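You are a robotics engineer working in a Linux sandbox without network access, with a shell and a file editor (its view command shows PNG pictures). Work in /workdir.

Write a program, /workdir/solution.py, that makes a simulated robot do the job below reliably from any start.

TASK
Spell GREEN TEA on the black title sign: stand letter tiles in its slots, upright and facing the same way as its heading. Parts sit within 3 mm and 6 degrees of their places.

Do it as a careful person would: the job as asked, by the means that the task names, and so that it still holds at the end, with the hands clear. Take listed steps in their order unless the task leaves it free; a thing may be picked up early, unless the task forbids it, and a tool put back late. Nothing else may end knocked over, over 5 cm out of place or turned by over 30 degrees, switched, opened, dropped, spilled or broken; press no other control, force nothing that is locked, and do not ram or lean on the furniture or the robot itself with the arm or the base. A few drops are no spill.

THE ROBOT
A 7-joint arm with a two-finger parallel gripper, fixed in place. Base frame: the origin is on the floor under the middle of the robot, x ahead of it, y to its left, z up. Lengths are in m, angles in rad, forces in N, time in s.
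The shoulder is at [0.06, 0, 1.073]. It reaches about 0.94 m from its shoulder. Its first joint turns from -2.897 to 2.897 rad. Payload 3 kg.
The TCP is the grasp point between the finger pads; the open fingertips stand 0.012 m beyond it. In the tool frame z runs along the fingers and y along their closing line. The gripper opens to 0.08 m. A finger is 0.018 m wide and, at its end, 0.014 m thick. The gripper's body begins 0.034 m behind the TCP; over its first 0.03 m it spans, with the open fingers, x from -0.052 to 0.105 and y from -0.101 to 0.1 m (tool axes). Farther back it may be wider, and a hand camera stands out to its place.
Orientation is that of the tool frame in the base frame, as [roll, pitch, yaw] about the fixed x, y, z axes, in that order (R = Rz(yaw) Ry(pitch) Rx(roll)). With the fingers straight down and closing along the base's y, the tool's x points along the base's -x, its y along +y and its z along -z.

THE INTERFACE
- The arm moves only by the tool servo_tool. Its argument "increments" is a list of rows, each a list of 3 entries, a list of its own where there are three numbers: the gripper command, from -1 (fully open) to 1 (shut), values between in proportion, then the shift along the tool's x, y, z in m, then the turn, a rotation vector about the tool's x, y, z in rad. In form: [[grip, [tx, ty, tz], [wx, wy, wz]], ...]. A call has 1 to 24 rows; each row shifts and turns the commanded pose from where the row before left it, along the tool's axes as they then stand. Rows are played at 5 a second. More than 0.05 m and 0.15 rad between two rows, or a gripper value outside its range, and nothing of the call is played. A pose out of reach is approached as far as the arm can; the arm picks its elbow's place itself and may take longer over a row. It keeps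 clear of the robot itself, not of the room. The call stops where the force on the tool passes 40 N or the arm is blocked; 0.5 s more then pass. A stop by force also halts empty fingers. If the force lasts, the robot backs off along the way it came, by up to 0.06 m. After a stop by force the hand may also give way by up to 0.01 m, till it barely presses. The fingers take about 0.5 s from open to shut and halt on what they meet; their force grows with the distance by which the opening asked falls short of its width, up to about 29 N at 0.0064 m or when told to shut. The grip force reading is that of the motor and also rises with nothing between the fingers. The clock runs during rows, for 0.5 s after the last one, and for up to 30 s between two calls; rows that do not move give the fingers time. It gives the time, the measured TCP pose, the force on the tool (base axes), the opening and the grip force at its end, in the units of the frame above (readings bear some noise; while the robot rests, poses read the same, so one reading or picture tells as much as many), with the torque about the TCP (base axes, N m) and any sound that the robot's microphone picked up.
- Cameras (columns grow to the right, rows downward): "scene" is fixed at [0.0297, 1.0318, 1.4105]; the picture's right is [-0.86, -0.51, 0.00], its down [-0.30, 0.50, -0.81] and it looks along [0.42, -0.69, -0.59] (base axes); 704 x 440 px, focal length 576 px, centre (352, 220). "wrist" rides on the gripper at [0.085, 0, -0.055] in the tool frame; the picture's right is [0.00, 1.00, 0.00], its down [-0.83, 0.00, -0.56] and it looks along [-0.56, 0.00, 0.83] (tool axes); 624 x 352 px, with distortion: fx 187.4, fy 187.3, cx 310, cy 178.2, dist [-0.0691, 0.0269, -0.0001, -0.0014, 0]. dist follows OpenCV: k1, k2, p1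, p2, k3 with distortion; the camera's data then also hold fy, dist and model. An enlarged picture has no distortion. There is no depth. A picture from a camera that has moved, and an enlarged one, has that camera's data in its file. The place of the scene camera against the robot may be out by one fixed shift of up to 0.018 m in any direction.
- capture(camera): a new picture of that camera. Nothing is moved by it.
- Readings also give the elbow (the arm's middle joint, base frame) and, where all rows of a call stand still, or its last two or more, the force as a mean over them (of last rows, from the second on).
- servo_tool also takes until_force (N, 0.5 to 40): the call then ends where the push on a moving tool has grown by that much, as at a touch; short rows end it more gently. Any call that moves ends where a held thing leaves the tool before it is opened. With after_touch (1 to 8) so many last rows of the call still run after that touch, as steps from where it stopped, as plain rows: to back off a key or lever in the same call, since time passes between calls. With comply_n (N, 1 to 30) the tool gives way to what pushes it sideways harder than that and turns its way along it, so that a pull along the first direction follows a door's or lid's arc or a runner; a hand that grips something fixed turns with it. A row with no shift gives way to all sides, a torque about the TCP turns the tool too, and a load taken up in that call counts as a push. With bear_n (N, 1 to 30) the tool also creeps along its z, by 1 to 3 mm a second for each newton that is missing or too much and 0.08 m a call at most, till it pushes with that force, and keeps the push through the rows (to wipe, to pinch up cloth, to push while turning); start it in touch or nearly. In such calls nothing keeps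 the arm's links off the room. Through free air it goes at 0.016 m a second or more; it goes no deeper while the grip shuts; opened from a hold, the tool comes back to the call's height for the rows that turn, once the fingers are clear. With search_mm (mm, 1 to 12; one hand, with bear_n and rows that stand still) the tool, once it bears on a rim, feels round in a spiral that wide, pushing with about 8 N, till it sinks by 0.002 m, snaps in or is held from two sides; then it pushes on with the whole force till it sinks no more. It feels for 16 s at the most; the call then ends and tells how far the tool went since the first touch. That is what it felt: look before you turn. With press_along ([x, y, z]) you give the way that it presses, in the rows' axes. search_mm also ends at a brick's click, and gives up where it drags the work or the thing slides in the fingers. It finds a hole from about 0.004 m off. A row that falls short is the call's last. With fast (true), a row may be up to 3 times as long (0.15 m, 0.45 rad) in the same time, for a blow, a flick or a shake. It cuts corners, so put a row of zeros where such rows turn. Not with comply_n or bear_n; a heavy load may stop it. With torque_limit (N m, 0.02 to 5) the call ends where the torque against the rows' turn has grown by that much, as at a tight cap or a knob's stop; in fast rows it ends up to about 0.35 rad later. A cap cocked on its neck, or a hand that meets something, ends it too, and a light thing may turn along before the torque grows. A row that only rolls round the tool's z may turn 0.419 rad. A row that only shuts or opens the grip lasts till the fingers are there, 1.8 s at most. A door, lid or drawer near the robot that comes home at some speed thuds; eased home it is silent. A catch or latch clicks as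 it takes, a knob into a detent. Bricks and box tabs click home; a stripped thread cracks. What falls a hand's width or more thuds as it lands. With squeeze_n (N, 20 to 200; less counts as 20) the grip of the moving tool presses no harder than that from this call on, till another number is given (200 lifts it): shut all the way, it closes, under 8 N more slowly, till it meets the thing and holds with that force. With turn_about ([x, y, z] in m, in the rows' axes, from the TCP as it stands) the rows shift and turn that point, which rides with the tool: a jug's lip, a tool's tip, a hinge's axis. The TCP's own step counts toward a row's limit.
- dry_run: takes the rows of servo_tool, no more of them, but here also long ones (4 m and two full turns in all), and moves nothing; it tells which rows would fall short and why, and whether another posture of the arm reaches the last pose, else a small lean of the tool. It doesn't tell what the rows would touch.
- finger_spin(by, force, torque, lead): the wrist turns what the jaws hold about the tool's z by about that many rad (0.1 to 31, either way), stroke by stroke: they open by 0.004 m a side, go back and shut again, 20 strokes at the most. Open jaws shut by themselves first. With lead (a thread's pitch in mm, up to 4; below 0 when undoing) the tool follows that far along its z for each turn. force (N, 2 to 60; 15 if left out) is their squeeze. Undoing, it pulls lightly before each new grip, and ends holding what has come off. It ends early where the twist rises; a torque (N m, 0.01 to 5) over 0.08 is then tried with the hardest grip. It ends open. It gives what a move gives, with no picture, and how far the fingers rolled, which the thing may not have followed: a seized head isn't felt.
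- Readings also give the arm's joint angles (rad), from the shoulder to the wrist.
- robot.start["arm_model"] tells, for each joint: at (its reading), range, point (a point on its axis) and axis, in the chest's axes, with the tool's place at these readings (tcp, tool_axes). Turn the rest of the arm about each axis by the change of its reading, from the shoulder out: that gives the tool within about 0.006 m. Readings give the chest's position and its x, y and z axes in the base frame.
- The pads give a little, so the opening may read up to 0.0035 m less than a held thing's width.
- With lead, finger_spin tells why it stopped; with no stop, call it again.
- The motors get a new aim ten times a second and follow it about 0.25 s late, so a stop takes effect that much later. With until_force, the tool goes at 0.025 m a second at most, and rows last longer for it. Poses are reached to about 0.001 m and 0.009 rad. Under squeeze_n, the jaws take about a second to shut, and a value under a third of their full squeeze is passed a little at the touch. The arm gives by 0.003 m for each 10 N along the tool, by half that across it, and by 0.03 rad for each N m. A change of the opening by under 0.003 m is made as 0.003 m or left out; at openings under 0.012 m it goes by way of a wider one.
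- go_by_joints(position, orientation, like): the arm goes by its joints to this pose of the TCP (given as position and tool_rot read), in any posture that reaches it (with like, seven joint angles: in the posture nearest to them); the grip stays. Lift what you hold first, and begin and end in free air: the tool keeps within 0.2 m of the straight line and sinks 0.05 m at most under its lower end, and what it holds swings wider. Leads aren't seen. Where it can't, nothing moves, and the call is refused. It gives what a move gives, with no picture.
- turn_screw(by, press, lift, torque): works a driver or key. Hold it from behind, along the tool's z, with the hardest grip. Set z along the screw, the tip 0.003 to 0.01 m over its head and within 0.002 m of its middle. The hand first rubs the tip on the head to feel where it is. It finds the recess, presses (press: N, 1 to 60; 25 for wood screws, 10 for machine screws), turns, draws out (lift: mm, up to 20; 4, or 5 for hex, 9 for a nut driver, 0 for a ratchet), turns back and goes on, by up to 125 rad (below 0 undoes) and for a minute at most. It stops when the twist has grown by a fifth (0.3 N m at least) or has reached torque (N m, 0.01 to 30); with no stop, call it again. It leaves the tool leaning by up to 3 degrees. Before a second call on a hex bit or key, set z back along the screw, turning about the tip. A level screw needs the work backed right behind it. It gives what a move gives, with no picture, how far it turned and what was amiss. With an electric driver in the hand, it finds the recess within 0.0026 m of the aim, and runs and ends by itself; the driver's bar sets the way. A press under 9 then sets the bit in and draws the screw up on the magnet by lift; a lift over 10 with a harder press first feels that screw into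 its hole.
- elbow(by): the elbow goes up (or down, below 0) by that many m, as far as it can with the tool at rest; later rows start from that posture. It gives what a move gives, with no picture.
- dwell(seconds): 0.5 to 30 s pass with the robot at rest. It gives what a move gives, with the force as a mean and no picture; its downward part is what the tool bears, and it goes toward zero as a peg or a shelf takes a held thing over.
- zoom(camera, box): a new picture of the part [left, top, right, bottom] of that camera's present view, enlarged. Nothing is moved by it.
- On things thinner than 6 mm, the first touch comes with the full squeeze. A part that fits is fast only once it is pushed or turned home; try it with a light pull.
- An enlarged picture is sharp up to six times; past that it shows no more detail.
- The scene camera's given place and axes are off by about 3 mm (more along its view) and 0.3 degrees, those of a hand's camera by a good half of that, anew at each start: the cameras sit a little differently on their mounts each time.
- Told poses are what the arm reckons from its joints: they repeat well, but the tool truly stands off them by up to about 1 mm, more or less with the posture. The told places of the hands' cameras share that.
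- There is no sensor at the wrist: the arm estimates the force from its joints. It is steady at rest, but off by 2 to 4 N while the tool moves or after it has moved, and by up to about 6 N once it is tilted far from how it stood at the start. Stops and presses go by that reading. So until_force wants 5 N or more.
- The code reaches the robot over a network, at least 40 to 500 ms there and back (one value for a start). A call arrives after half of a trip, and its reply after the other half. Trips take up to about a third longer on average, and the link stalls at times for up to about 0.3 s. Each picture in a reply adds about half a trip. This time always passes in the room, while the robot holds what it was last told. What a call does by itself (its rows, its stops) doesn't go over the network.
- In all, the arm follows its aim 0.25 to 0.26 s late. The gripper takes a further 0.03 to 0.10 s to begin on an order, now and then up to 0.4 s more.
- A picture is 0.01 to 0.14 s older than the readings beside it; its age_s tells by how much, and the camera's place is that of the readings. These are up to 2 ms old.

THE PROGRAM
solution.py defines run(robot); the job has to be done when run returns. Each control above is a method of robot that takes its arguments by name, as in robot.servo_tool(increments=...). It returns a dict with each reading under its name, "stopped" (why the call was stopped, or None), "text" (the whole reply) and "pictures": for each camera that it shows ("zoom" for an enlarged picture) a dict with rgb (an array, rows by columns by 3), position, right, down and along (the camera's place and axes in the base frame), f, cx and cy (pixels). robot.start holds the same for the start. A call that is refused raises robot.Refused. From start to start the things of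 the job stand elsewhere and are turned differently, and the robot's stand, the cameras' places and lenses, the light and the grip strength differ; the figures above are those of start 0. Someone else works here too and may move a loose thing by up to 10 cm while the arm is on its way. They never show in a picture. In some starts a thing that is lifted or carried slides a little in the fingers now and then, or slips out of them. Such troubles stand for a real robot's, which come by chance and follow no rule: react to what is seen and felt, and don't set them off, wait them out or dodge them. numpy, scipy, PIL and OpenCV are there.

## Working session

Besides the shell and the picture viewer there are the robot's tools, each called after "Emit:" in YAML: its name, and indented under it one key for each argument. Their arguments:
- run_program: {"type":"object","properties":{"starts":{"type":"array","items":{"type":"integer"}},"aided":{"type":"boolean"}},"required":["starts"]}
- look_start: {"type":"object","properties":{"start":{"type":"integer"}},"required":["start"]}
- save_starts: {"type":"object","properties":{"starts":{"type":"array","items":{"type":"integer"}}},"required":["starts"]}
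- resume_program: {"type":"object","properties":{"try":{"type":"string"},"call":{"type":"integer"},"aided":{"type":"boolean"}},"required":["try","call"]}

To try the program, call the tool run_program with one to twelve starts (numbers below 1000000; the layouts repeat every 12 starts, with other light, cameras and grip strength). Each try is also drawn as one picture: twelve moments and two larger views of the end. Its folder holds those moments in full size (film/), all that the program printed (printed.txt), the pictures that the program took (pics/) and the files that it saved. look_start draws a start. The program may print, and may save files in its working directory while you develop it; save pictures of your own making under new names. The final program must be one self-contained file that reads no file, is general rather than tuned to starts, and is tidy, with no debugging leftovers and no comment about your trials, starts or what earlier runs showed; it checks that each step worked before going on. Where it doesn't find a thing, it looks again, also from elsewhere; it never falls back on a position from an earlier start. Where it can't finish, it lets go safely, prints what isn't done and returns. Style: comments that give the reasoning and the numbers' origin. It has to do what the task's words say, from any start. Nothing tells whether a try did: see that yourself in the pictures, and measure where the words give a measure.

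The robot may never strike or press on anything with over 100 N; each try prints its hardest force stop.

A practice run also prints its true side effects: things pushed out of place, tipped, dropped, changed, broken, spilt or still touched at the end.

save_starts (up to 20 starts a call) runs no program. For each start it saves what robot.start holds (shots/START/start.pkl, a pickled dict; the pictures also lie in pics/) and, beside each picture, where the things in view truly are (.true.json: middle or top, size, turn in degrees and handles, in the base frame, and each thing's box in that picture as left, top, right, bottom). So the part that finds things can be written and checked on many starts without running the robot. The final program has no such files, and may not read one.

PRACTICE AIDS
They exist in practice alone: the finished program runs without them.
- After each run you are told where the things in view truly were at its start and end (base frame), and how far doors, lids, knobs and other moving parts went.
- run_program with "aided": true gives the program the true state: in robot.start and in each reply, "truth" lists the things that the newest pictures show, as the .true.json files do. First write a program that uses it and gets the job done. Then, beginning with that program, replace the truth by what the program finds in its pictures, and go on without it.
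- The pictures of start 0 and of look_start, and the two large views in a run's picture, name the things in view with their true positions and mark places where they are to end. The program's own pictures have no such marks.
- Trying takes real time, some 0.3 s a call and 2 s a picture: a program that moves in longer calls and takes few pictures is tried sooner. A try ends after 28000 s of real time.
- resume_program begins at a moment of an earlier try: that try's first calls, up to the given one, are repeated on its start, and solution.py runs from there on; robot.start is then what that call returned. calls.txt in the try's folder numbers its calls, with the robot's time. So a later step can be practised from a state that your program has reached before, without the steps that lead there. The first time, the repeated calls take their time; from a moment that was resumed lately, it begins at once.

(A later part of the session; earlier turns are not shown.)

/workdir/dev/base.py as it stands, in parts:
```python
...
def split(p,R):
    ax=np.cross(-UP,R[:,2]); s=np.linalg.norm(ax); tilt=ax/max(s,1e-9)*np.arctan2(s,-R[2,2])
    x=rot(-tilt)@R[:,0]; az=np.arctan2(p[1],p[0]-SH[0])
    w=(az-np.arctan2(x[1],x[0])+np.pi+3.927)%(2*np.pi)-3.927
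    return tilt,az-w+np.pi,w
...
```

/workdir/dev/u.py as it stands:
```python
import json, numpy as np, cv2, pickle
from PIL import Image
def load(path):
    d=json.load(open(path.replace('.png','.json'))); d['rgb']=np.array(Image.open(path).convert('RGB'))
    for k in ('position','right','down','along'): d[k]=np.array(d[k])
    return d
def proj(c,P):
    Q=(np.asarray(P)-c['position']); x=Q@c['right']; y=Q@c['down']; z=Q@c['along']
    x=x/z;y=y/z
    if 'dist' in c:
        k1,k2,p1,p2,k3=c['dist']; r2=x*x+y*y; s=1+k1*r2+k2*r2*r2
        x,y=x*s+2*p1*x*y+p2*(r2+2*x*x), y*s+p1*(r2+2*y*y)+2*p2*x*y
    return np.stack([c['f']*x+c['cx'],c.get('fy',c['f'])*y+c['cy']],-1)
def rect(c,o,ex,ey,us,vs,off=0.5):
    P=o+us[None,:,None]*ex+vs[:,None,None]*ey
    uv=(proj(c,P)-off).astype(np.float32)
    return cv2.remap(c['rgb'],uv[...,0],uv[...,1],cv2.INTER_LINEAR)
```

View /workdir/dev/m.png

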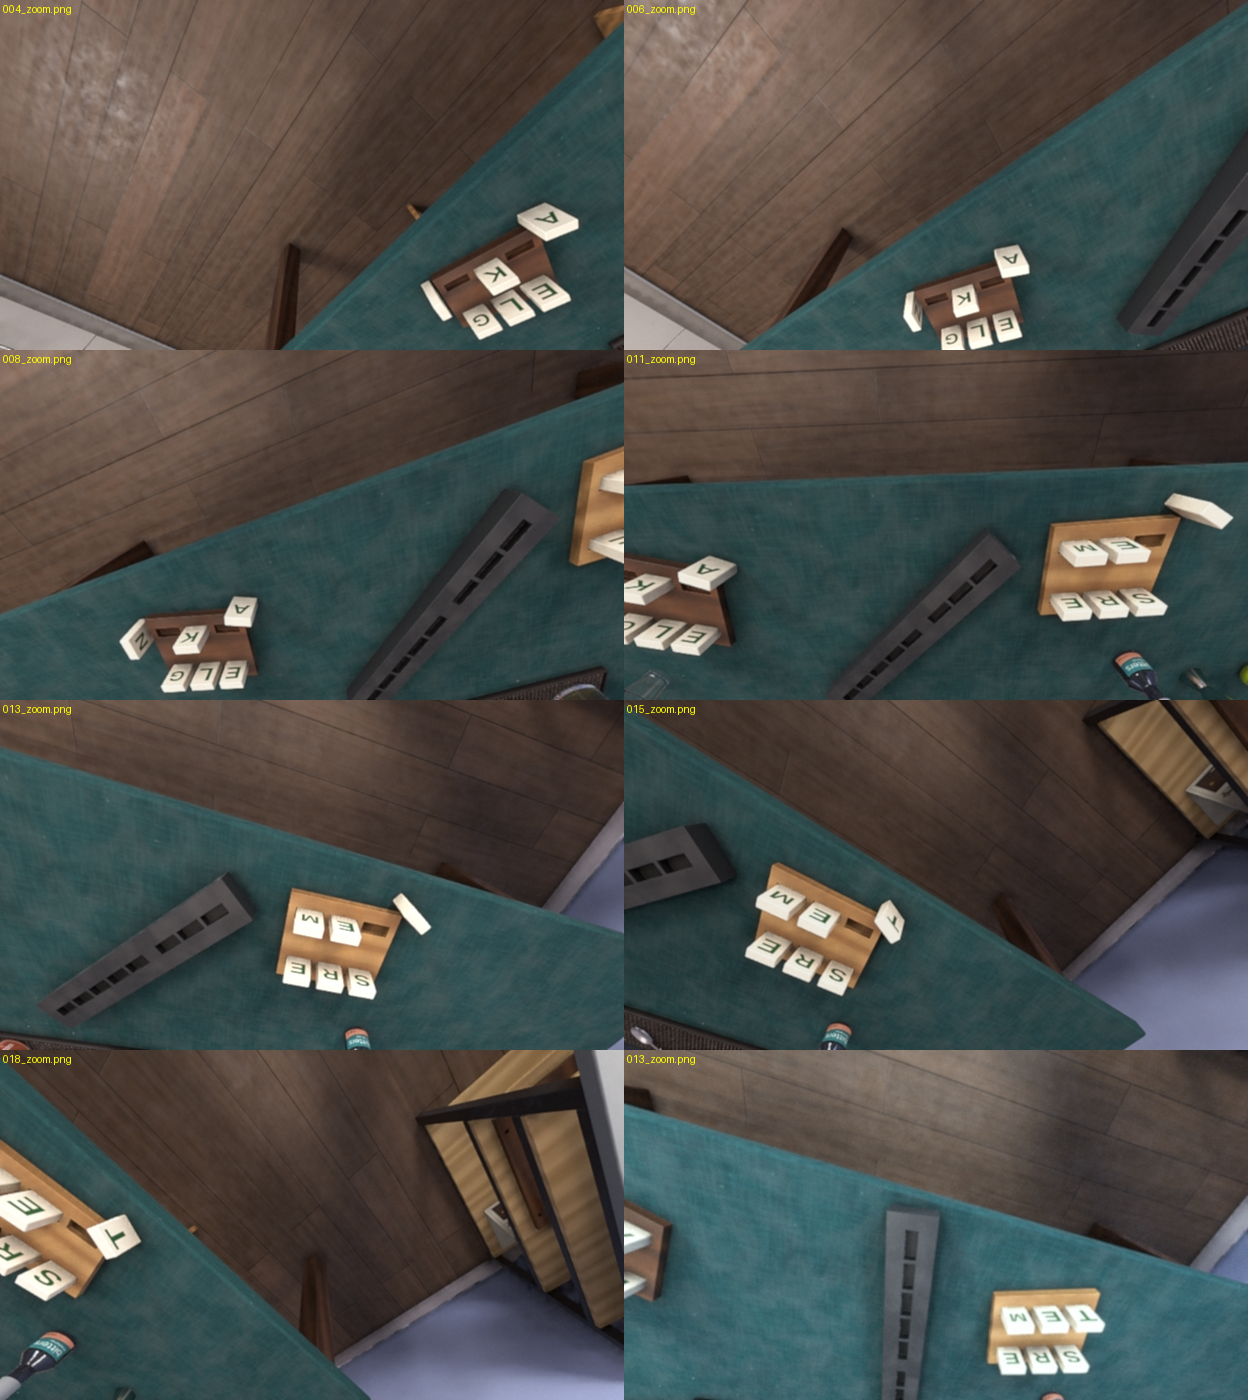

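```bash
cd /workdir; cat > dev/stats.py <<'EOF'
import sys; sys.path.insert(0,'/workdir/dev')
from u import *
np.set_printoptions(precision=2,suppress=True,linewidth=200)
def samp(c,P):
    uv=proj(c,P).round().astype(int); h,w=c['rgb'].shape[:2]
    ok=(uv[:,0]>2)&(uv[:,0]<w-3)&(uv[:,1]>2)&(uv[:,1]<h-3)&((P-c['position'])@c['along']>0.05)
    return c['rgb'][uv[ok,1],uv[ok,0]].astype(float)
for s in range(12):
    L=pickle.load(open(f'runs/006_start{s}/log.pkl','rb')); T=pickle.load(open(f'dev/truth{s}.pkl','rb'))
    out={k:[] for k in('top','face','sign','oak','wal','tab')}; meds=[]
    for r in L:
        if r.get('tag')!='survey': continue
        c=r['pictures']['zoom']; I=c['rgb'].astype(float)
        m=(I[...,1]>1.35*I[...,0])&(I[...,2]<1.5*I[...,1])
        if m.mean()<0.1: continue
        med=np.median(I[m],0); meds.append(med)
        for t in T:
            y=np.radians(t['yaw']); R=np.array([[np.cos(y),-np.sin(y),0],[np.sin(y),np.cos(y),0],[0,0,1]]); o=np.array(t['centre'])
            f=lambda Q: samp(c,np.array(Q)@R.T+o)
            sg=np.sign((c['position']-o)@R[:,1])
            if t['name'].startswith('letter'):
                out['top']+=list(f([[0,0,.029]])/med[1]); out['face']+=list(f([[0,sg*.007,.021]])/med[1])
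            if t['name']=='title sign': out['sign']+=list(f([[u,v,.018] for u in np.linspace(-.18,.18,9) for v in(-.02,.02)])/med[1])
            if t['name'].startswith('oak'): out['oak']+=list(f([[u,-.056,.008] for u in np.linspace(-.06,.06,5)])/med[1])
    meds=np.array(meds)
    print(s,'table',meds.min(0),meds.max(0))
    for k in('top','face','sign','oak'):
        a=np.array(out[k]); 
        if len(a): print('   ',k,np.median(a,0),'min-ch',np.percentile(a.min(1),[3,50,97]),'min/max',np.percentile(a.min(1)/a.max(1),[3,50,97]),'r/g',np.percentile(a[:,0]/a[:,1],[5,95]))
EOF
python3 dev/stats.py
```

```text
0 table [50. 82. 86.] [ 57.  94. 100.]
    top [2.83 2.83 2.83] min-ch [2.71 2.83 3.08] min/max [0.98 1.   1.  ] r/g [1. 1.]
    face [2.83 2.83 2.83] min-ch [2.24 2.83 3.06] min/max [0.9  0.99 1.  ] r/g [0.94 1.02]
    sign [0.8  0.82 0.88] min-ch [0.7  0.8  0.96] min/max [0.87 0.9  0.94] r/g [0.94 0.99]
    oak [2.16 1.68 1.15] min-ch [1.02 1.15 1.33] min/max [0.51 0.53 0.57] r/g [1.25 1.31]
1 table [43. 69. 72.] [52. 82. 86.]
    top [3.23 3.23 3.18] min-ch [3.06 3.18 3.45] min/max [0.95 0.98 1.  ] r/g [0.99 1.01]
    face [3.22 3.23 3.18] min-ch [1.67 3.17 3.39] min/max [0.84 0.98 1.  ] r/g [0.96 1.03]
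    sign [0.88 0.86 0.9 ] min-ch [0.74 0.86 1.03] min/max [0.91 0.95 0.99] r/g [0.98 1.06]
    oak [2.26 1.68 1.13] min-ch [1.01 1.13 1.31] min/max [0.49 0.51 0.53] r/g [1.31 1.37]
2 table [57. 91. 93.] [ 67. 104. 108.]
    top [2.6  2.62 2.63] min-ch [2.32 2.6  2.66] min/max [0.96 1.   1.  ] r/g [0.98 1.02]
    face [2.61 2.63 2.63] min-ch [2.44 2.61 2.66] min/max [0.96 1.   1.  ] r/g [0.98 1.  ]
    sign [0.86 0.84 0.88] min-ch [0.73 0.84 1.03] min/max [0.93 0.96 0.98] r/g [1.   1.03]
    oak [1.94 1.45 0.98] min-ch [0.91 0.98 1.25] min/max [0.49 0.51 0.54] r/g [1.3  1.36]
3 table [59. 90. 95.] [ 67. 101. 107.]
    top [2.61 2.6  2.61] min-ch [2.51 2.6  2.83] min/max [0.99 1.   1.  ] r/g [1.   1.01]
    face [2.6 2.6 2.6] min-ch [2.47 2.6  2.83] min/max [0.98 1.   1.  ] r/g [0.99 1.  ]
    sign [0.88 0.84 0.89] min-ch [0.73 0.84 1.06] min/max [0.92 0.94 0.96] r/g [1.03 1.07]
    oak [2.28 1.69 1.16] min-ch [1.04 1.16 1.35] min/max [0.49 0.51 0.55] r/g [1.32 1.38]
4 table [47. 74. 74.] [53. 82. 81.]
    top [3.31 3.22 3.04] min-ch [2.91 3.04 3.16] min/max [0.9  0.92 0.96] r/g [1.   1.04]
    face [3.26 3.2  3.01] min-ch [2.89 3.01 3.19] min/max [0.89 0.93 0.97] r/g [1.   1.03]
    sign [0.82 0.79 0.8 ] min-ch [0.72 0.79 0.97] min/max [0.93 0.96 0.98] r/g [1.01 1.05]
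    oak [2.21 1.61 1.03] min-ch [0.95 1.03 1.26] min/max [0.46 0.47 0.5 ] r/g [1.33 1.39]
5 table [50. 74. 71.] [54. 81. 78.]
    top [3.33 3.29 3.07] min-ch [2.63 3.07 3.24] min/max [0.84 0.93 0.96] r/g [1.   1.06]
    face [2.6  2.43 2.05] min-ch [0.84 2.05 2.99] min/max [0.73 0.83 0.92] r/g [0.95 1.11]
    sign [0.98 0.91 0.87] min-ch [0.73 0.87 1.28] min/max [0.85 0.89 0.95] r/g [1.04 1.11]
    oak [2.22 1.6  1.06] min-ch [0.63 1.06 3.18] min/max [0.44 0.48 0.96] r/g [1.   1.47]
6 table [58. 91. 90.] [ 68. 107. 105.]
    top [2.59 2.59 2.59] min-ch [2.38 2.59 2.79] min/max [0.98 1.   1.  ] r/g [0.98 1.  ]
    face [2.45 2.45 2.45] min-ch [0.61 2.45 2.79] min/max [0.68 1.   1.  ] r/g [0.97 1.21]
    sign [0.88 0.87 0.87] min-ch [0.76 0.86 0.97] min/max [0.95 0.98 1.  ] r/g [0.99 1.02]
    oak [2.28 1.74 1.14] min-ch [0.81 1.14 1.81] min/max [0.49 0.5  0.75] r/g [1.24 1.34]
7 table [55. 81. 81.] [61. 89. 88.]
    top [2.93 2.8  2.67] min-ch [2.57 2.67 2.73] min/max [0.89 0.9  0.93] r/g [1.03 1.07]
    face [2.82 2.67 2.43] min-ch [0.65 2.43 2.69] min/max [0.55 0.86 0.93] r/g [0.87 1.24]
    sign [0.92 0.83 0.84] min-ch [0.73 0.83 1.14] min/max [0.87 0.9  0.92] r/g [1.09 1.12]
    oak [2.45 1.7  1.1 ] min-ch [0.91 1.1  1.31] min/max [0.44 0.46 0.49] r/g [1.4  1.46]
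8 table [43. 67. 68.] [51. 78. 80.]
    top [3.4  3.34 3.17] min-ch [2.52 3.17 3.33] min/max [0.9  0.94 0.98] r/g [1.   1.04]
    face [3.4  3.3  3.17] min-ch [1.91 3.17 3.43] min/max [0.84 0.92 1.  ] r/g [1.   1.06]
    sign [0.86 0.82 0.85] min-ch [0.73 0.82 1.02] min/max [0.93 0.95 0.97] r/g [1.03 1.07]
    oak [2.41 1.74 1.14] min-ch [0.98 1.14 2.11] min/max [0.46 0.48 0.69] r/g [1.33 1.43]
9 table [ 59.  99. 105.] [ 73. 121. 128.]
    top [2.42 2.46 2.47] min-ch [2.1  2.42 2.48] min/max [0.95 0.99 1.  ] r/g [0.96 1.  ]
    face [2.15 2.27 2.2 ] min-ch [1.72 2.15 2.47] min/max [0.88 0.95 1.  ] r/g [0.88 1.  ]
    sign [0.77 0.82 0.89] min-ch [0.68 0.77 0.96] min/max [0.84 0.87 0.9 ] r/g [0.92 0.96]
    oak [2.08 1.67 1.18] min-ch [1.12 1.18 1.32] min/max [0.56 0.57 0.6 ] r/g [1.21 1.25]
10 table [50. 80. 85.] [55. 86. 92.]
    top [2.95 2.94 2.9 ] min-ch [2.8  2.9  2.95] min/max [0.96 0.98 0.99] r/g [1.   1.01]
    face [2.93 2.93 2.86] min-ch [1.01 2.86 2.96] min/max [0.8  0.97 0.99] r/g [0.83 1.  ]
    sign [0.86 0.85 0.91] min-ch [0.72 0.85 1.17] min/max [0.92 0.94 0.98] r/g [1.   1.03]
    oak [2.28 1.71 1.19] min-ch [1.06 1.19 1.32] min/max [0.5  0.52 0.55] r/g [1.32 1.36]
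11 table [42. 66. 65.] [49. 76. 75.]
    top [3.29 3.23 3.08] min-ch [2.91 3.08 3.19] min/max [0.9  0.94 0.97] r/g [1.   1.03]
    face [2.75 2.79 2.57] min-ch [1.67 2.57 3.12] min/max [0.76 0.92 0.96] r/g [0.95 1.09]
    sign [0.86 0.83 0.84] min-ch [0.71 0.83 1.05] min/max [0.92 0.96 0.98] r/g [1.02 1.05]
    oak [2.42 1.8  1.16] min-ch [1.02 1.16 1.31] min/max [0.46 0.48 0.51] r/g [1.33 1.38]
```

```bash
cd /workdir; mkdir -p src; cat > src/1_geometry.py <<'EOF'
"""Spell GREEN TEA with letter tiles in the slots of the title sign.

The wrist camera surveys the counter and finds the sign and the tiles by fitting
boxes to their outlines. Each tile is read, taken by its faces and measured in
the hand. Its slot is measured with the same camera from the same side, so the
error of the camera's mount drops out, as it must with 0.5 mm of play a side.
For slots beyond the arm's reach the sign is slid nearer, and back afterwards.

Lengths are in m, angles in rad, forces in N. Frames are 4 x 4 matrices. A tile
and the sign have x to the reader's right, y away from the reader and z up.
"""
import itertools

import cv2
import numpy as np
from scipy import ndimage
from scipy.spatial.transform import Rotation

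WORD = "GREENTEA"

# Measured sizes of the things.
COUNTER_Z = 0.800
TILE_HALF = np.array([0.018, 0.007, 0.029])
TILE_ROUNDING = 0.0015
RACK_FLOOR, RACK_TOP = 0.007, 0.016                # above the counter
SIGN_HALF = np.array([0.195, 0.031, 0.018])
SLOT_HALF = np.array([0.0185, 0.00755])
SLOT_DEPTH = 0.014
# Five slots and three, 42 mm apart and 20 mm more between the words. Seen from
# the heading the five are on the left, so this pattern also tells the front.
SLOT_X = np.array([-0.157, -0.115, -0.073, -0.031, 0.011, 0.073, 0.115, 0.157])

UP = np.array([0.0, 0.0, 1.0])
SIGNS = np.array(list(itertools.product((-1, 1), repeat=3)))


# ---------------------------------------------------------------- geometry

def frame(position=(0, 0, 0), axes=np.eye(3)):
    result = np.eye(4)
    result[:3, :3], result[:3, 3] = axes, position
    return result


def shift(x=0.0, y=0.0, z=0.0):
    return frame((x, y, z))


def turn(x=0.0, y=0.0, z=0.0):
    return frame(axes=Rotation.from_rotvec((x, y, z)).as_matrix())


def inverse(f):
    return frame(-f[:3, :3].T @ f[:3, 3], f[:3, :3].T)


def apply(f, points):
    return np.asarray(points) @ f[:3, :3].T + f[:3, 3]


def rotation_vector(f):
    return Rotation.from_matrix(f[:3, :3]).as_rotvec()


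def yaw_of(f):
    return np.arctan2(f[1, 0], f[0, 0])


def standing(x, y, z, yaw):
    return shift(x, y, z) @ turn(z=yaw)


def apart(a, b):
    """Distance and angle between two frames."""
    return np.linalg.norm(a[:3, 3] - b[:3, 3]), np.linalg.norm(rotation_vector(inverse(a) @ b))


def unit(v):
    return v / np.maximum(np.linalg.norm(v, axis=-1, keepdims=True), 1e-12)


def lattice(*ranges):
    """All points of a grid; each range is (first, last, count)."""
    axes = np.meshgrid(*[np.linspace(*r) for r in ranges], indexing="ij")
    return np.stack(axes, -1).reshape(-1, len(ranges))


class Box:
    """A cuboid with rounded edges, hidden below the height of its seat's rim."""

    def __init__(self, pose, half, rounding=0.0, rim=-np.inf):
        self.pose, self.half, self.rounding, self.rim = pose, half, rounding, rim

    @property
    def centre(self):
        return self.pose[:3, 3]

    def corners(self, margin=0.0):
        points = apply(self.pose, SIGNS * (self.half + margin))
        points[:, 2] = np.maximum(points[:, 2], self.rim)
        return points

    def distance(self, points):
        """Distance of the points from the box, below zero inside it."""
        beyond = np.abs(apply(inverse(self.pose), points)) - self.half
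        return np.linalg.norm(np.maximum(beyond, 0), axis=-1) + np.minimum(beyond.max(-1), 0)

    def hides(self, points, eye, margin=0.001):
        """Which of the points have the box between them and the eye."""
        back = inverse(self.pose)
        start = apply(back, eye)
        ray = apply(back, points) - start
        ray = np.where(np.abs(ray) < 1e-9, 1e-9, ray)
        a, b = (-self.half - margin - start) / ray, (self.half + margin - start) / ray
        enter, leave = np.minimum(a, b).max(-1), np.maximum(a, b).min(-1)
        return (enter < leave) & (enter < 1) & (leave > 0)

    def outline(self, eye, spacing):
        """Points of the silhouette seen from the eye, with outward and lengthwise directions."""
        inner, axes = self.half - self.rounding, self.pose[:3, :3]
        parts = []
        for k, si, sj in itertools.product(range(3), (-1, 1), (-1, 1)):
            first, second = si * axes[:, (k + 1) % 3], sj * axes[:, (k + 2) % 3]
            middle = self.centre + first * inner[(k + 1) % 3] + second * inner[(k + 2) % 3]
            if (first @ (eye - middle) > 0) != (second @ (eye - middle) > 0):
                parts.append(edge_marks(middle, axes[:, k], inner[k], first + second, eye, spacing))
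        points, outward, along = (np.concatenate(p) for p in zip(*parts))
        points = points + self.rounding * outward
        shown = points[:, 2] > self.rim + 0.002
        return points[shown], outward[shown], along[shown]


def edge_marks(middle, along, half_length, side, eye, spacing):
    """Points on an edge, clear of its ends, with the direction across it as the eye sees it."""
    reach = half_length - 0.001
    points = middle + np.linspace(-reach, reach, int(2 * reach / spacing) + 2)[:, None] * along
    across = unit(np.cross(along, eye - middle))
    across = across if across @ side > 0 else -across
    return points, np.tile(across, (len(points), 1)), np.tile(along, (len(points), 1))


class Tile(Box):
    def __init__(self, pose, rim=-np.inf):
        super().__init__(pose, TILE_HALF, TILE_ROUNDING, rim)
        self.letter = None      # once it is read, the letter is on the -y face, top towards +z
        self.blank = set()      # the faces (-1, 1) that were seen to be blank

    @property
    def upright(self):
        return self.pose[2, 2] > np.cos(0.15)


class Sign(Box):
    def __init__(self, pose):
        super().__init__(pose, SIGN_HALF)

    @property
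    def top(self):
        return self.centre[2] + SIGN_HALF[2]

    def seat(self, slot):
        """The frame of a tile that stands on the floor of this slot."""
        return self.pose @ shift(SLOT_X[slot], 0, SIGN_HALF[2] - SLOT_DEPTH + TILE_HALF[2])

    def slot_rims(self, slots, eye, spacing):
        """Points on the slots' rims, with the direction into the slot and along the rim."""
        axes, parts = self.pose[:3, :3], []
        for slot, k, side in itertools.product(slots, (0, 1), (-1, 1)):
            middle = apply(self.pose, (SLOT_X[slot], 0, SIGN_HALF[2])) + side * SLOT_HALF[k] * axes[:, k]
            parts.append(edge_marks(middle, axes[:, 1 - k], SLOT_HALF[1 - k] - 0.001,
                                    -side * axes[:, k], eye, spacing))
        return tuple(np.concatenate(p) for p in zip(*parts))
EOF
cat > src/2_vision.py <<'EOF'


# ---------------------------------------------------------------- pictures

# The counter's teal relative to its green channel. Scaling every picture to it
# removes exposure and colour cast; the sign is then neutral at about 0.85.
COUNTER_COLOUR = np.array([0.63, 1.0, 1.02], np.float32)
# On that scale the weakest channel is over 1.6 on a tile and under 1.35 on oak or on the sign.
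WHITE = 1.45


def camera_frame(data):
    axes = np.column_stack([data["right"], data["down"], data["along"]])
    return frame(data["position"], Rotation.from_matrix(axes).as_matrix())


class Picture:
    """A picture without distortion, with its camera and its pixel classes."""

    def __init__(self, data):
        camera = camera_frame(data)
        self.camera, self.eye, self.f = camera, camera[:3, 3], data["f"]
        # The given centre counts from the picture's corner, arrays from the first pixel's middle.
        lens = np.array([[self.f, 0, data["cx"] - 0.5], [0, self.f, data["cy"] - 0.5], [0, 0, 1]])
        self.matrix = lens @ inverse(camera)[:3]
        rgb = data["rgb"].astype(np.float32) + 2
        r, g, b = cv2.split(cv2.GaussianBlur(rgb, (0, 0), 1.2))
        self.counter = (r < 0.79 * g) & (b > 0.85 * g) & (b < 1.22 * g) & (g > 25) & (g < 190)
        if self.counter.mean() > 0.03:
            rgb *= COUNTER_COLOUR / np.median(rgb[self.counter], axis=0)
        else:
            rgb /= 90   # the counter's usual green level
        self.rgb, self.whiteness = rgb, rgb.min(2)
        self.log_brightness = np.log(rgb.mean(2))
        self.redness = np.log(rgb[..., 0] / rgb[..., 1])
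        r, g, b = cv2.split(cv2.GaussianBlur(rgb, (0, 0), 0.8))
        least = np.minimum(np.minimum(r, g), b)
        self.grey = (np.abs(np.log(r / b)) < 0.17) & (least < WHITE)
        white = (least > WHITE) & (least > 0.66 * r)
        ink = (g > 1.2 * r) & (g > 1.15 * b)
        self.tile = ndimage.binary_fill_holes(white | ink & ndimage.binary_dilation(white, iterations=3))
        self.open = np.ones(white.shape, bool)     # False where the hand is in the way

    def project(self, points):
        p = np.asarray(points) @ self.matrix[:, :3].T + self.matrix[:, 3]
        return p[..., :2] / np.maximum(p[..., 2:], 1e-3)

    def pixel_size(self, point):
        return (point - self.eye) @ self.camera[:3, 2] / self.f

    def sample(self, image, points):
        """The image's values where the points lie, zero outside it."""
        uv = self.project(points)
        return ndimage.map_coordinates(image, [uv[..., 1], uv[..., 0]], np.float32, order=1)

    def shows(self, points):
        return self.sample(self.open, points) > 0.99

    def silhouette(self, points):
        mask = np.zeros(self.open.shape, np.uint8)
        if ((points - self.eye) @ self.camera[:3, 2]).min() > 0.005:
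            hull = cv2.convexHull(np.round(16 * self.project(points)).astype(np.int32))
            cv2.fillConvexPoly(mask, hull, 1, shift=4)
        return mask > 0

    def plan(self, image, grid, z):
        """The image laid onto the grid at height z."""
        cells = np.array([[grid.step, 0, grid.low[0]], [0, grid.step, grid.low[1]], [0, 0, z], [0, 0, 1]])
        warp = self.matrix @ cells
        laid = cv2.warpPerspective(image.astype(np.float32), warp, grid.shape[::-1],
                                   flags=cv2.INTER_LINEAR | cv2.WARP_INVERSE_MAP)
        rows, columns = np.ogrid[:grid.shape[0], :grid.shape[1]]
        return laid * (warp[2, 0] * columns + warp[2, 1] * rows + warp[2, 2] > 0)


class Grid:
    """Square cells over the counter; arrays on it are indexed [y, x]."""

    def __init__(self, low, high, step):
        self.low, self.step = np.asarray(low, float), step
        self.shape = tuple(int(n) + 1 for n in (np.asarray(high) - self.low)[::-1] / step)

    def points(self):
        rows, columns = np.indices(self.shape)
        return self.low + self.step * np.stack([columns, rows], -1)

    def lookup(self, values, points):
        cells = np.round((np.asarray(points)[..., :2] - self.low) / self.step).astype(int)
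        return values[np.clip(cells[..., 1], 0, self.shape[0] - 1),
                      np.clip(cells[..., 0], 0, self.shape[1] - 1)]


def agreement(pictures, kind, grid, heights):
    """For each cell, the share of the sight lines through these heights that end on that kind of pixel."""
    hits, sights = np.zeros(grid.shape, np.float32), np.zeros(grid.shape, np.float32)
    for picture, z in itertools.product(pictures, heights):
        hits += picture.plan(getattr(picture, kind) & picture.open, grid, z)
        sights += picture.plan(picture.open, grid, z)
    return hits / np.maximum(sights, len(heights))


def rectangles(share, grid, half, ring, yaw_step, least):
    """Rectangles that are full inside and empty in a ring around, best first, as (x, y, yaw)."""
    n = int(np.hypot(*(half[:2] + ring)) / grid.step) + 1
    y, x = np.mgrid[-n:n + 1, -n:n + 1] * grid.step
    best, best_yaw = np.zeros(grid.shape, np.float32), np.zeros(grid.shape)
    for yaw in np.arange(0, np.pi, yaw_step):
        beyond = np.maximum(np.abs(x * np.cos(yaw) + y * np.sin(yaw)) - half[0],
                            np.abs(y * np.cos(yaw) - x * np.sin(yaw)) - half[1])
        inside, around = beyond < -grid.step / 2, (beyond > grid.step / 2) & (beyond < ring)
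        score = cv2.filter2D(share, -1, (inside / inside.sum() - 0.7 * around / around.sum()).astype(np.float32))
        best_yaw[score > best] = yaw
        best = np.maximum(best, score)
    peaks = (best > least) & (best == ndimage.maximum_filter(best, int(2 * half[1] / grid.step) + 1))
    order = np.argsort(-best[peaks])
    return np.column_stack([grid.points()[peaks], best_yaw[peaks]])[order]


# ---------------------------------------------------------------- fitting outlines

def find_steps(picture, image, marks, search, least):
    """How far outward of each mark the image falls most steeply; NaN where it falls by under least."""
    points, outward, along = marks
    pixel = picture.pixel_size(points)[:, None]
    count = int(max(2 * search / np.median(pixel), 4)) + 4
    offsets = 0.5 * pixel * np.arange(-count, count + 1)
    lines = points[:, None] + offsets[..., None] * outward[:, None]
    profile = np.mean([picture.sample(image, lines + (k * pixel * along)[:, None]) for k in (-1.5, 0, 1.5)], 0)
    fall = -ndimage.gaussian_filter1d(profile, 1.6, axis=1, order=1)
    index = fall[:, 3:-3].argmax(1) + 3
    rows = np.arange(len(points))
    before, peak, after = (fall[rows, index + k] for k in (-1, 0, 1))
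    # A blurred step is spread over some seven of these half-pixel samples.
    found = (7 * peak > least) & (peak >= before) & (peak >= after)
    found &= picture.shows(lines[:, 0]) & picture.shows(lines[:, -1])
    fraction = 0.5 * (after - before) / np.maximum(2 * peak - before - after, 1e-9)
    return np.where(found, offsets[rows, index] + 0.5 * pixel[:, 0] * fraction, np.nan)


def fit(box, pictures, edges, spread, searches, slack=0.0):
    """Moves the box till its edges lie on the pictures' edges; gives the share of marks that do.

    edges(picture) gives (image, marks, least step, weight) for the box as it stands.
    spread is how far it may plausibly shift and turn along its own axes, and slack
    how far the pictures may disagree. A seventh unknown, the swell in pixels, takes
    up that bright things look a little wider than they are.
    """
    start, swell, share = box.pose, 0.0, 0.0
    stiffness = 1 / np.append(spread, 0.7) ** 2
    for search in searches:
        rows, misses, pixels, weights = [], [], [], []
        for picture in pictures:
            for image, marks, least, weight in edges(picture):
                marks = [m[picture.shows(marks[0])] for m in marks]
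                if len(marks[0]):
                    pixel = picture.pixel_size(marks[0])
                    point, outward = apply(inverse(box.pose), marks[0]), marks[1] @ box.pose[:3, :3]
                    rows.append(np.column_stack([outward, np.cross(point, outward), pixel]))
                    misses.append(find_steps(picture, image, marks, search, least) - swell * pixel)
                    pixels.append(pixel)
                    weights.append(np.full(len(pixel), weight))
        if not rows:
            return 0.0
        rows, misses, pixels, weights = map(np.concatenate, (rows, misses, pixels, weights))
        found = np.isfinite(misses)
        if found.sum() < 12:
            return 0.0
        rows, misses, noise, weights = rows[found], misses[found], pixels[found] + slack, weights[found]
        drift = inverse(start) @ box.pose
        so_far = np.concatenate([drift[:3, 3], rotation_vector(drift), [swell]])
        step = np.zeros(7)
        for width in (0.5 * search, 0.25 * search, 0.1 * search, 0.0):
            w = weights / (noise ** 2 * (1 + ((misses - rows @ step) / (width + 0.7 * noise)) ** 2) ** 2)
            step = np.linalg.solve((rows.T * w) @ rows + np.diag(stiffness),
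                                   (rows.T * w) @ misses - stiffness * so_far)
        box.pose = box.pose @ shift(*step[:3]) @ turn(*step[3:6])
        swell += step[6]
        share = (np.abs(misses - rows @ step) < 1.2 * noise + 0.0002).sum() / len(found)
    return share


def unhidden(marks, eye, boxes, margin=0.001):
    keep = np.ones(len(marks[0]), bool)
    for box in boxes:
        keep &= ~box.hides(marks[0], eye, margin)
    return [m[keep] for m in marks]


def fit_tile(tile, pictures, others, spread, searches, slack=0.0):
    def edges(picture):
        marks = tile.outline(picture.eye, max(0.0015, 3 * picture.pixel_size(tile.centre)))
        marks = unhidden(marks, picture.eye, others)
        # White on white gives no edge, so marks with another tile behind them are left out too.
        keep = np.ones(len(marks[0]), bool)
        for other in others:
            if isinstance(other, Tile):
                keep &= ~other.hides(2 * marks[0] - picture.eye, picture.eye)
        return [(picture.whiteness, [m[keep] for m in marks], 0.35, 1.0)]
    return fit(tile, pictures, edges, spread, searches, slack)


def fit_sign(sign, pictures, empty, others, spread, searches, slack=0.0):
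    """The outline, grey against teal, finds the sign; the sharper rims of its empty slots settle it."""
    def edges(picture):
        spacing = max(0.002, 3 * picture.pixel_size(sign.centre))
        outline = unhidden(sign.outline(picture.eye, 2 * spacing), picture.eye, others, 0.002)
        result = [(picture.redness, outline, 0.15, 0.3)]
        if len(empty):
            rims = unhidden(sign.slot_rims(empty, picture.eye, spacing), picture.eye, others, 0.002)
            result.append((picture.log_brightness, rims, 0.12, 1.0))
        return result
    return fit(sign, pictures, edges, spread, searches, slack)


def whiteness_of(tile, pictures, others=()):
    """The share of the tile's body that shows white, in the median picture; None if it is out of view."""
    points = apply(tile.pose, lattice((-0.7, 0.7, 4), (-0.4, 0.4, 2), (-0.8, 0.8, 6)) * TILE_HALF)
    points = points[points[:, 2] > tile.rim + 0.003]
    shares = []
    for picture in pictures:
        seen = unhidden([points[picture.shows(points)]], picture.eye, others, 0.0)[0]
        if len(seen) > len(points) / 3:
            shares.append(picture.sample(picture.tile, seen).mean())
    return np.median(shares) if shares else None


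# ---------------------------------------------------------------- finding the sign and the tiles

# Pictures from different sides disagree by this much through the camera mount's error.
MOUNT_SLACK = 0.0007
LEVEL = 0.002       # how far a thing that stands on the counter may seem to tilt


def slot_contrast(sign, pictures, x):
    """How unlike the sign's plain top the middle line looks at x, in the picture where it does least."""
    middle = apply(sign.pose, lattice((x - 0.006, x + 0.006, 5), (-0.004, 0.004, 3), (0.018, 0.018, 1)))
    beside = apply(sign.pose, lattice((-0.15, 0.15, 15), (-0.022, 0.022, 2), (0.018, 0.018, 1)))
    contrasts = []
    for picture in pictures:
        if picture.shows(middle).all() and picture.shows(beside).sum() > 8:
            plain = np.median(picture.sample(picture.log_brightness, beside[picture.shows(beside)]))
            contrasts.append(np.abs(picture.sample(picture.log_brightness, middle) - plain).mean())
    return min(contrasts, default=np.nan)


def find_sign(pictures, low, high, before=None):
    """The sign, or None. One that was seen before keeps its front: it was only moved a little."""
    grid = Grid(low, high, 0.004)
    share = agreement(pictures, "grey", grid, [COUNTER_Z + 2 * SIGN_HALF[2]])
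    spread = [0.02, 0.02, 0.003, LEVEL, LEVEL, 0.1]
    for x, y, yaw in rectangles(share, grid, SIGN_HALF, 0.025, np.radians(3), 0.35)[:4]:
        sign = Sign(standing(x, y, COUNTER_Z + SIGN_HALF[2], yaw))
        if fit_sign(sign, pictures, [], [], spread, (0.015, 0.008, 0.004), MOUNT_SLACK) < 0.35:
            continue
        # The space between the words lies at x = 0.04; at x = -0.04 there is a slot.
        evidence = slot_contrast(sign, pictures, -0.04) - slot_contrast(sign, pictures, 0.04)
        if before is not None and not abs(evidence) > 0.3:
            evidence = sign.pose[:3, 0] @ before.pose[:3, 0]
        if abs(evidence) > 0.12:
            sign.pose = sign.pose @ turn(z=0.0 if evidence > 0 else np.pi)
            fit_sign(sign, pictures, range(len(WORD)), [], spread, (0.003, 0.002), MOUNT_SLACK)
            return sign
    return None


def find_standing_tiles(pictures, low, high, known):
    """Tiles that stand on the counter or in a rack, other than the known boxes.

    Every sight line through a standing tile ends on white, from its foot to its top.
    Cells for which that holds in all pictures make up its footprint.
    """
    grid, found = Grid(low, high, 0.002), []
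    for foot, rim in ((0.0, 0.0), (RACK_FLOOR, RACK_TOP)):
        heights = COUNTER_Z + np.linspace(rim + 0.004, foot + 2 * TILE_HALF[2] - 0.003, 3)
        share = agreement(pictures, "tile", grid, heights) ** 3
        for x, y, yaw in rectangles(share, grid, TILE_HALF, 0.008, np.radians(7.5), 0.4)[:30]:
            found.append(Tile(standing(x, y, COUNTER_Z + foot + TILE_HALF[2], yaw), COUNTER_Z + rim))
    spread = [0.005, 0.005, 0.0007, LEVEL, LEVEL, 0.15]
    scores = []
    for tile in found:
        others = known + [t for t in found if 0.025 < np.linalg.norm(t.centre - tile.centre) < 0.15]
        share = fit_tile(tile, pictures, others, spread, (0.005, 0.003, 0.002), MOUNT_SLACK)
        scores.append(share * (whiteness_of(tile, pictures, known) or 0.0) ** 2)
    tiles = []
    for k in np.argsort(scores)[::-1]:
        inner = found[k].corners(-0.004)
        if scores[k] > 0.45 and all(t.distance(np.vstack([inner, found[k].centre])).min() > 0 for t in known + tiles):
            tiles.append(found[k])
            found[k].score = scores[k]
    return tiles
EOF
cat > dev/t1.py <<'EOF'
import sys,pickle,time
exec(open('/workdir/src/1_geometry.py').read()+open('/workdir/src/2_vision.py').read())
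np.set_printoptions(precision=1,suppress=True,linewidth=200)
crops={}
for s in range(12):
    L=pickle.load(open(f'/workdir/runs/006_start{s}/log.pkl','rb')); T=pickle.load(open(f'/workdir/dev/truth{s}.pkl','rb'))
    t0=time.time()
    P=[Picture(r['pictures']['zoom']) for r in L if r.get('tag')=='survey']; t1=time.time()
    sign=find_sign(P,(-0.1,-0.2),(1.05,1.0)); t2=time.time()
    tiles=find_standing_tiles(P,(-0.1,-0.2),(1.05,1.0),[sign] if sign else []); t3=time.time()
    ts=[t for t in T if t['name']=='title sign'][0]
    print(s,'sign',None if sign is None else (1000*(sign.centre-ts['centre']),round((np.degrees(yaw_of(sign.pose))-ts['yaw']+180)%360-180,1)),len(tiles),np.array([t1-t0,t2-t1,t3-t2]))
    TT=[t for t in T if t['name'].startswith('letter')]; E=[]
    for t in tiles:
        k=min(TT,key=lambda x:np.linalg.norm(t.centre-x['centre'])); e=1000*(t.centre-k['centre']); dy=(np.degrees(yaw_of(t.pose))-k['yaw']+90)%180-90
        if np.abs(e).max()>3.5 or abs(dy)>3: print('    ',k['name'],e,round(dy,1),round(t.score,2))
        else:
            E.append([*e,dy,t.score])
            if abs((np.degrees(yaw_of(t.pose))-k['yaw']+180)%360-180)>90: t.pose=t.pose@turn(z=np.pi)
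            for p in P:
                v=unit(p.eye-t.centre)@-t.pose[:3,1]
                pts=apply(t.pose,lattice((-.018,.018,73),(-.007,-.007,1),(.029,-.029,117)))
                if v>0.5 and p.shows(pts).all():
                    crops.setdefault(k['name'][7],[]).append(p.sample(p.rgb[...,0],pts).reshape(73,117).T)
    E=np.array(E); print('     mean',E.mean(0)[:4],'sd',E.std(0)[:4],'minscore',round(E[:,4].min(),2))
M=np.hstack([np.median([c/np.percentile(c,80) for c in crops[k]],0) for k in sorted(crops)])
pickle.dump(crops,open('/workdir/dev/crops.pkl','wb'))
cv2.imwrite('/workdir/dev/m.png',cv2.resize(np.clip(M*230,0,255).astype(np.uint8),None,fx=2,fy=2))
EOF
python3 dev/t1.py
```

```text
0 sign (array([ 1.8,  2. , -3.5]), np.float64(0.4)) 12 [0.2 0.3 1.2]
     letter g tile [-2.4 -1.1  6.5] -1.7 0.79
     mean [ 0.4  0.9 -0.1 -0.3] sd [0.9 0.3 0.1 1.2] minscore 0.74
1 sign (array([-5.1, -5.5,  6.9]), np.float64(0.4)) 12 [0.2 0.3 1.2]
     letter k tile [-3.9 -2.1  0.6] -0.6 0.96
     letter a tile [-4.4 -2.   0.7] 0.1 0.96
     letter l tile [-4.4 -2.2  0.7] 0.9 0.91
     letter e tile [-1.4 -3.1  0.4] -5.0 0.89
     letter e tile [-1.  -3.7  0.3] -3.6 0.89
     letter m tile [-1.4 -3.5  0.3] -5.0 0.85
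     letter n tile [-3.9 -2.4  0.6] -1.1 0.77
     letter s tile [ 0.3 -2.3  0.2] 13.8 0.74
     letter g tile [-5.  -2.8  6.3] -1.0 0.71
     letter e tile [-5.3 -2.8  6.7] -1.8 0.67
     mean [-0.8 -3.1  0.4  0.3] sd [0.  0.1 0.1 2.1] minscore 0.91
2 sign (array([-3. , -1.1, -0.6]), np.float64(-0.1)) 11 [0.2 0.3 1.4]
     letter g tile [-6.7 -5.2  0.3] 20.4 0.81
     letter n tile [-7.3 -5.8  0.3] 20.3 0.8
     mean [-2.1 -1.1  0.1  0.5] sd [0.6 0.3 0.1 0.4] minscore 0.68
3 sign (array([-0.9,  1.7, -2. ]), np.float64(0.0)) 12 [0.2 0.3 1.4]
     mean [-1.1  1.  -0.2  0.1] sd [0.8 0.5 0.1 0.7] minscore 0.96
4 sign (array([-0.8,  0.9, -2. ]), np.float64(0.3)) 12 [0.2 0.3 1.4]
     letter g tile [-3.3 -4.   0.3] 21.9 0.83
     mean [-0.8  0.8 -0.2  0.7] sd [0.9 0.4 0.1 0.6] minscore 0.7
5 sign (array([ 2.9,  2.3, -4.1]), np.float64(-0.5)) 12 [0.2 0.3 1.4]
     letter n tile [ 6.6 -0.5 -6.5] -2.4 0.98
     letter g tile [ 4.2 -0.5 -0.4] -0.5 0.98
     letter a tile [ 3.6  0.6 -0.4] -2.2 0.96
     letter l tile [ 4.1  0.5 -0.4] -2.1 0.85
     letter e tile [ 4.   0.2 -0.8] -1.6 0.79
     mean [ 1.9  2.3 -0.5  0. ] sd [0.8 1.1 0.2 0.9] minscore 0.92
6 sign (array([-1.4, -1.8, -0.6]), np.float64(-0.5)) 12 [0.2 0.3 1.4]
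     mean [-2.  -1.2  0.  -0.2] sd [1.3 1.  0.1 0.9] minscore 0.69
7 sign (array([-0.1, -1.2,  6.5]), np.float64(-0.8)) 12 [0.2 0.3 1.3]
     letter r tile [ 2.  -0.7  6.6] 1.4 1.0
     letter a tile [ 0.2 -1.5  7.2] -0.6 0.97
     letter s tile [ 2.3 -0.3  0.5] -3.3 0.94
     letter e tile [ 0.8 -1.2  6.8] -0.3 0.94
     letter k tile [2.8 0.9 0.2] 10.1 0.83
     letter g tile [ 1.  -1.7  6.8] -0.8 0.83
     letter n tile [ 1.7 -0.8  0.2] -3.8 0.81
     letter l tile [6.  3.7 0. ] 29.8 0.64
     mean [ 2.3 -0.4  0.5 -0.8] sd [0.4 1.1 0.1 1.6] minscore 0.91
8 sign (array([-4.6, -3.5,  3.5]), np.float64(-0.3)) 12 [0.2 0.3 1.4]
     letter k tile [-4.7 -1.1  0.7] -1.2 0.98
     letter a tile [-5.4 -2.   6.3] -0.6 0.97
     letter s tile [-2.7 -4.1  0.7] -1.8 0.95
     letter e tile [-5.3 -2.   0.6] -4.4 0.94
     letter r tile [-2.1 -3.6  0.6] 4.0 0.89
     letter g tile [-5.6 -1.5  0.4] 0.3 0.85
     letter l tile [-4.9 -0.9  0.3] 4.6 0.82
     letter n tile [-4.9 -1.5  0. ] -4.9 0.54
     mean [-2.7 -3.1  0.6 -0. ] sd [0.3 0.3 0.1 0.6] minscore 0.94
9 sign (array([ 2.2,  1.8, -2.8]), np.float64(-0.2)) 12 [0.2 0.3 1.4]
     letter a tile [ 1.1  1.2 -0.3] -3.8 0.98
     mean [ 1.3  2.  -0.4 -0.1] sd [0.5 1.1 0.2 1.8] minscore 0.75
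10 sign (array([ 2.9, -0.9, -3.7]), np.float64(-0.7)) 12 [0.2 0.3 1.4]
     letter e tile [ 1.4 -2.9 -0.7] -3.1 0.88
     mean [ 2.  -1.2 -0.6 -0.1] sd [1.  1.3 0.1 1. ] minscore 0.65
11 sign (array([ 0. ,  4. , -1.6]), np.float64(-0.1)) 13 [0.2 0.3 1.4]
     letter t tile [-0.5  4.  -0.2] 1.1 1.0
     letter r tile [ 0.   3.6 -0.3] -0.4 0.95
     letter a tile [ 1.6  2.9 -0.2] -4.1 0.94
     letter e tile [-0.1  3.8 -0.1] -0.1 0.92
     letter s tile [-0.6  3.9 -0.3] 1.8 0.91
     letter g tile [-2.9 -1.3  0.2] 22.0 0.83
     letter e tile [ 1.7  3.7 -0.4] -3.0 0.83
     letter s tile [178.  248.9   0. ] -68.5 0.7
     letter e tile [-0.6  4.   6.8] 0.8 0.69
     letter l tile [ 1.2  2.7 -0.2] -3.7 0.68
     mean [ 1.2  2.5 -0.2 -0.2] sd [0.6 0.6 0.1 0.1] minscore 0.95
```

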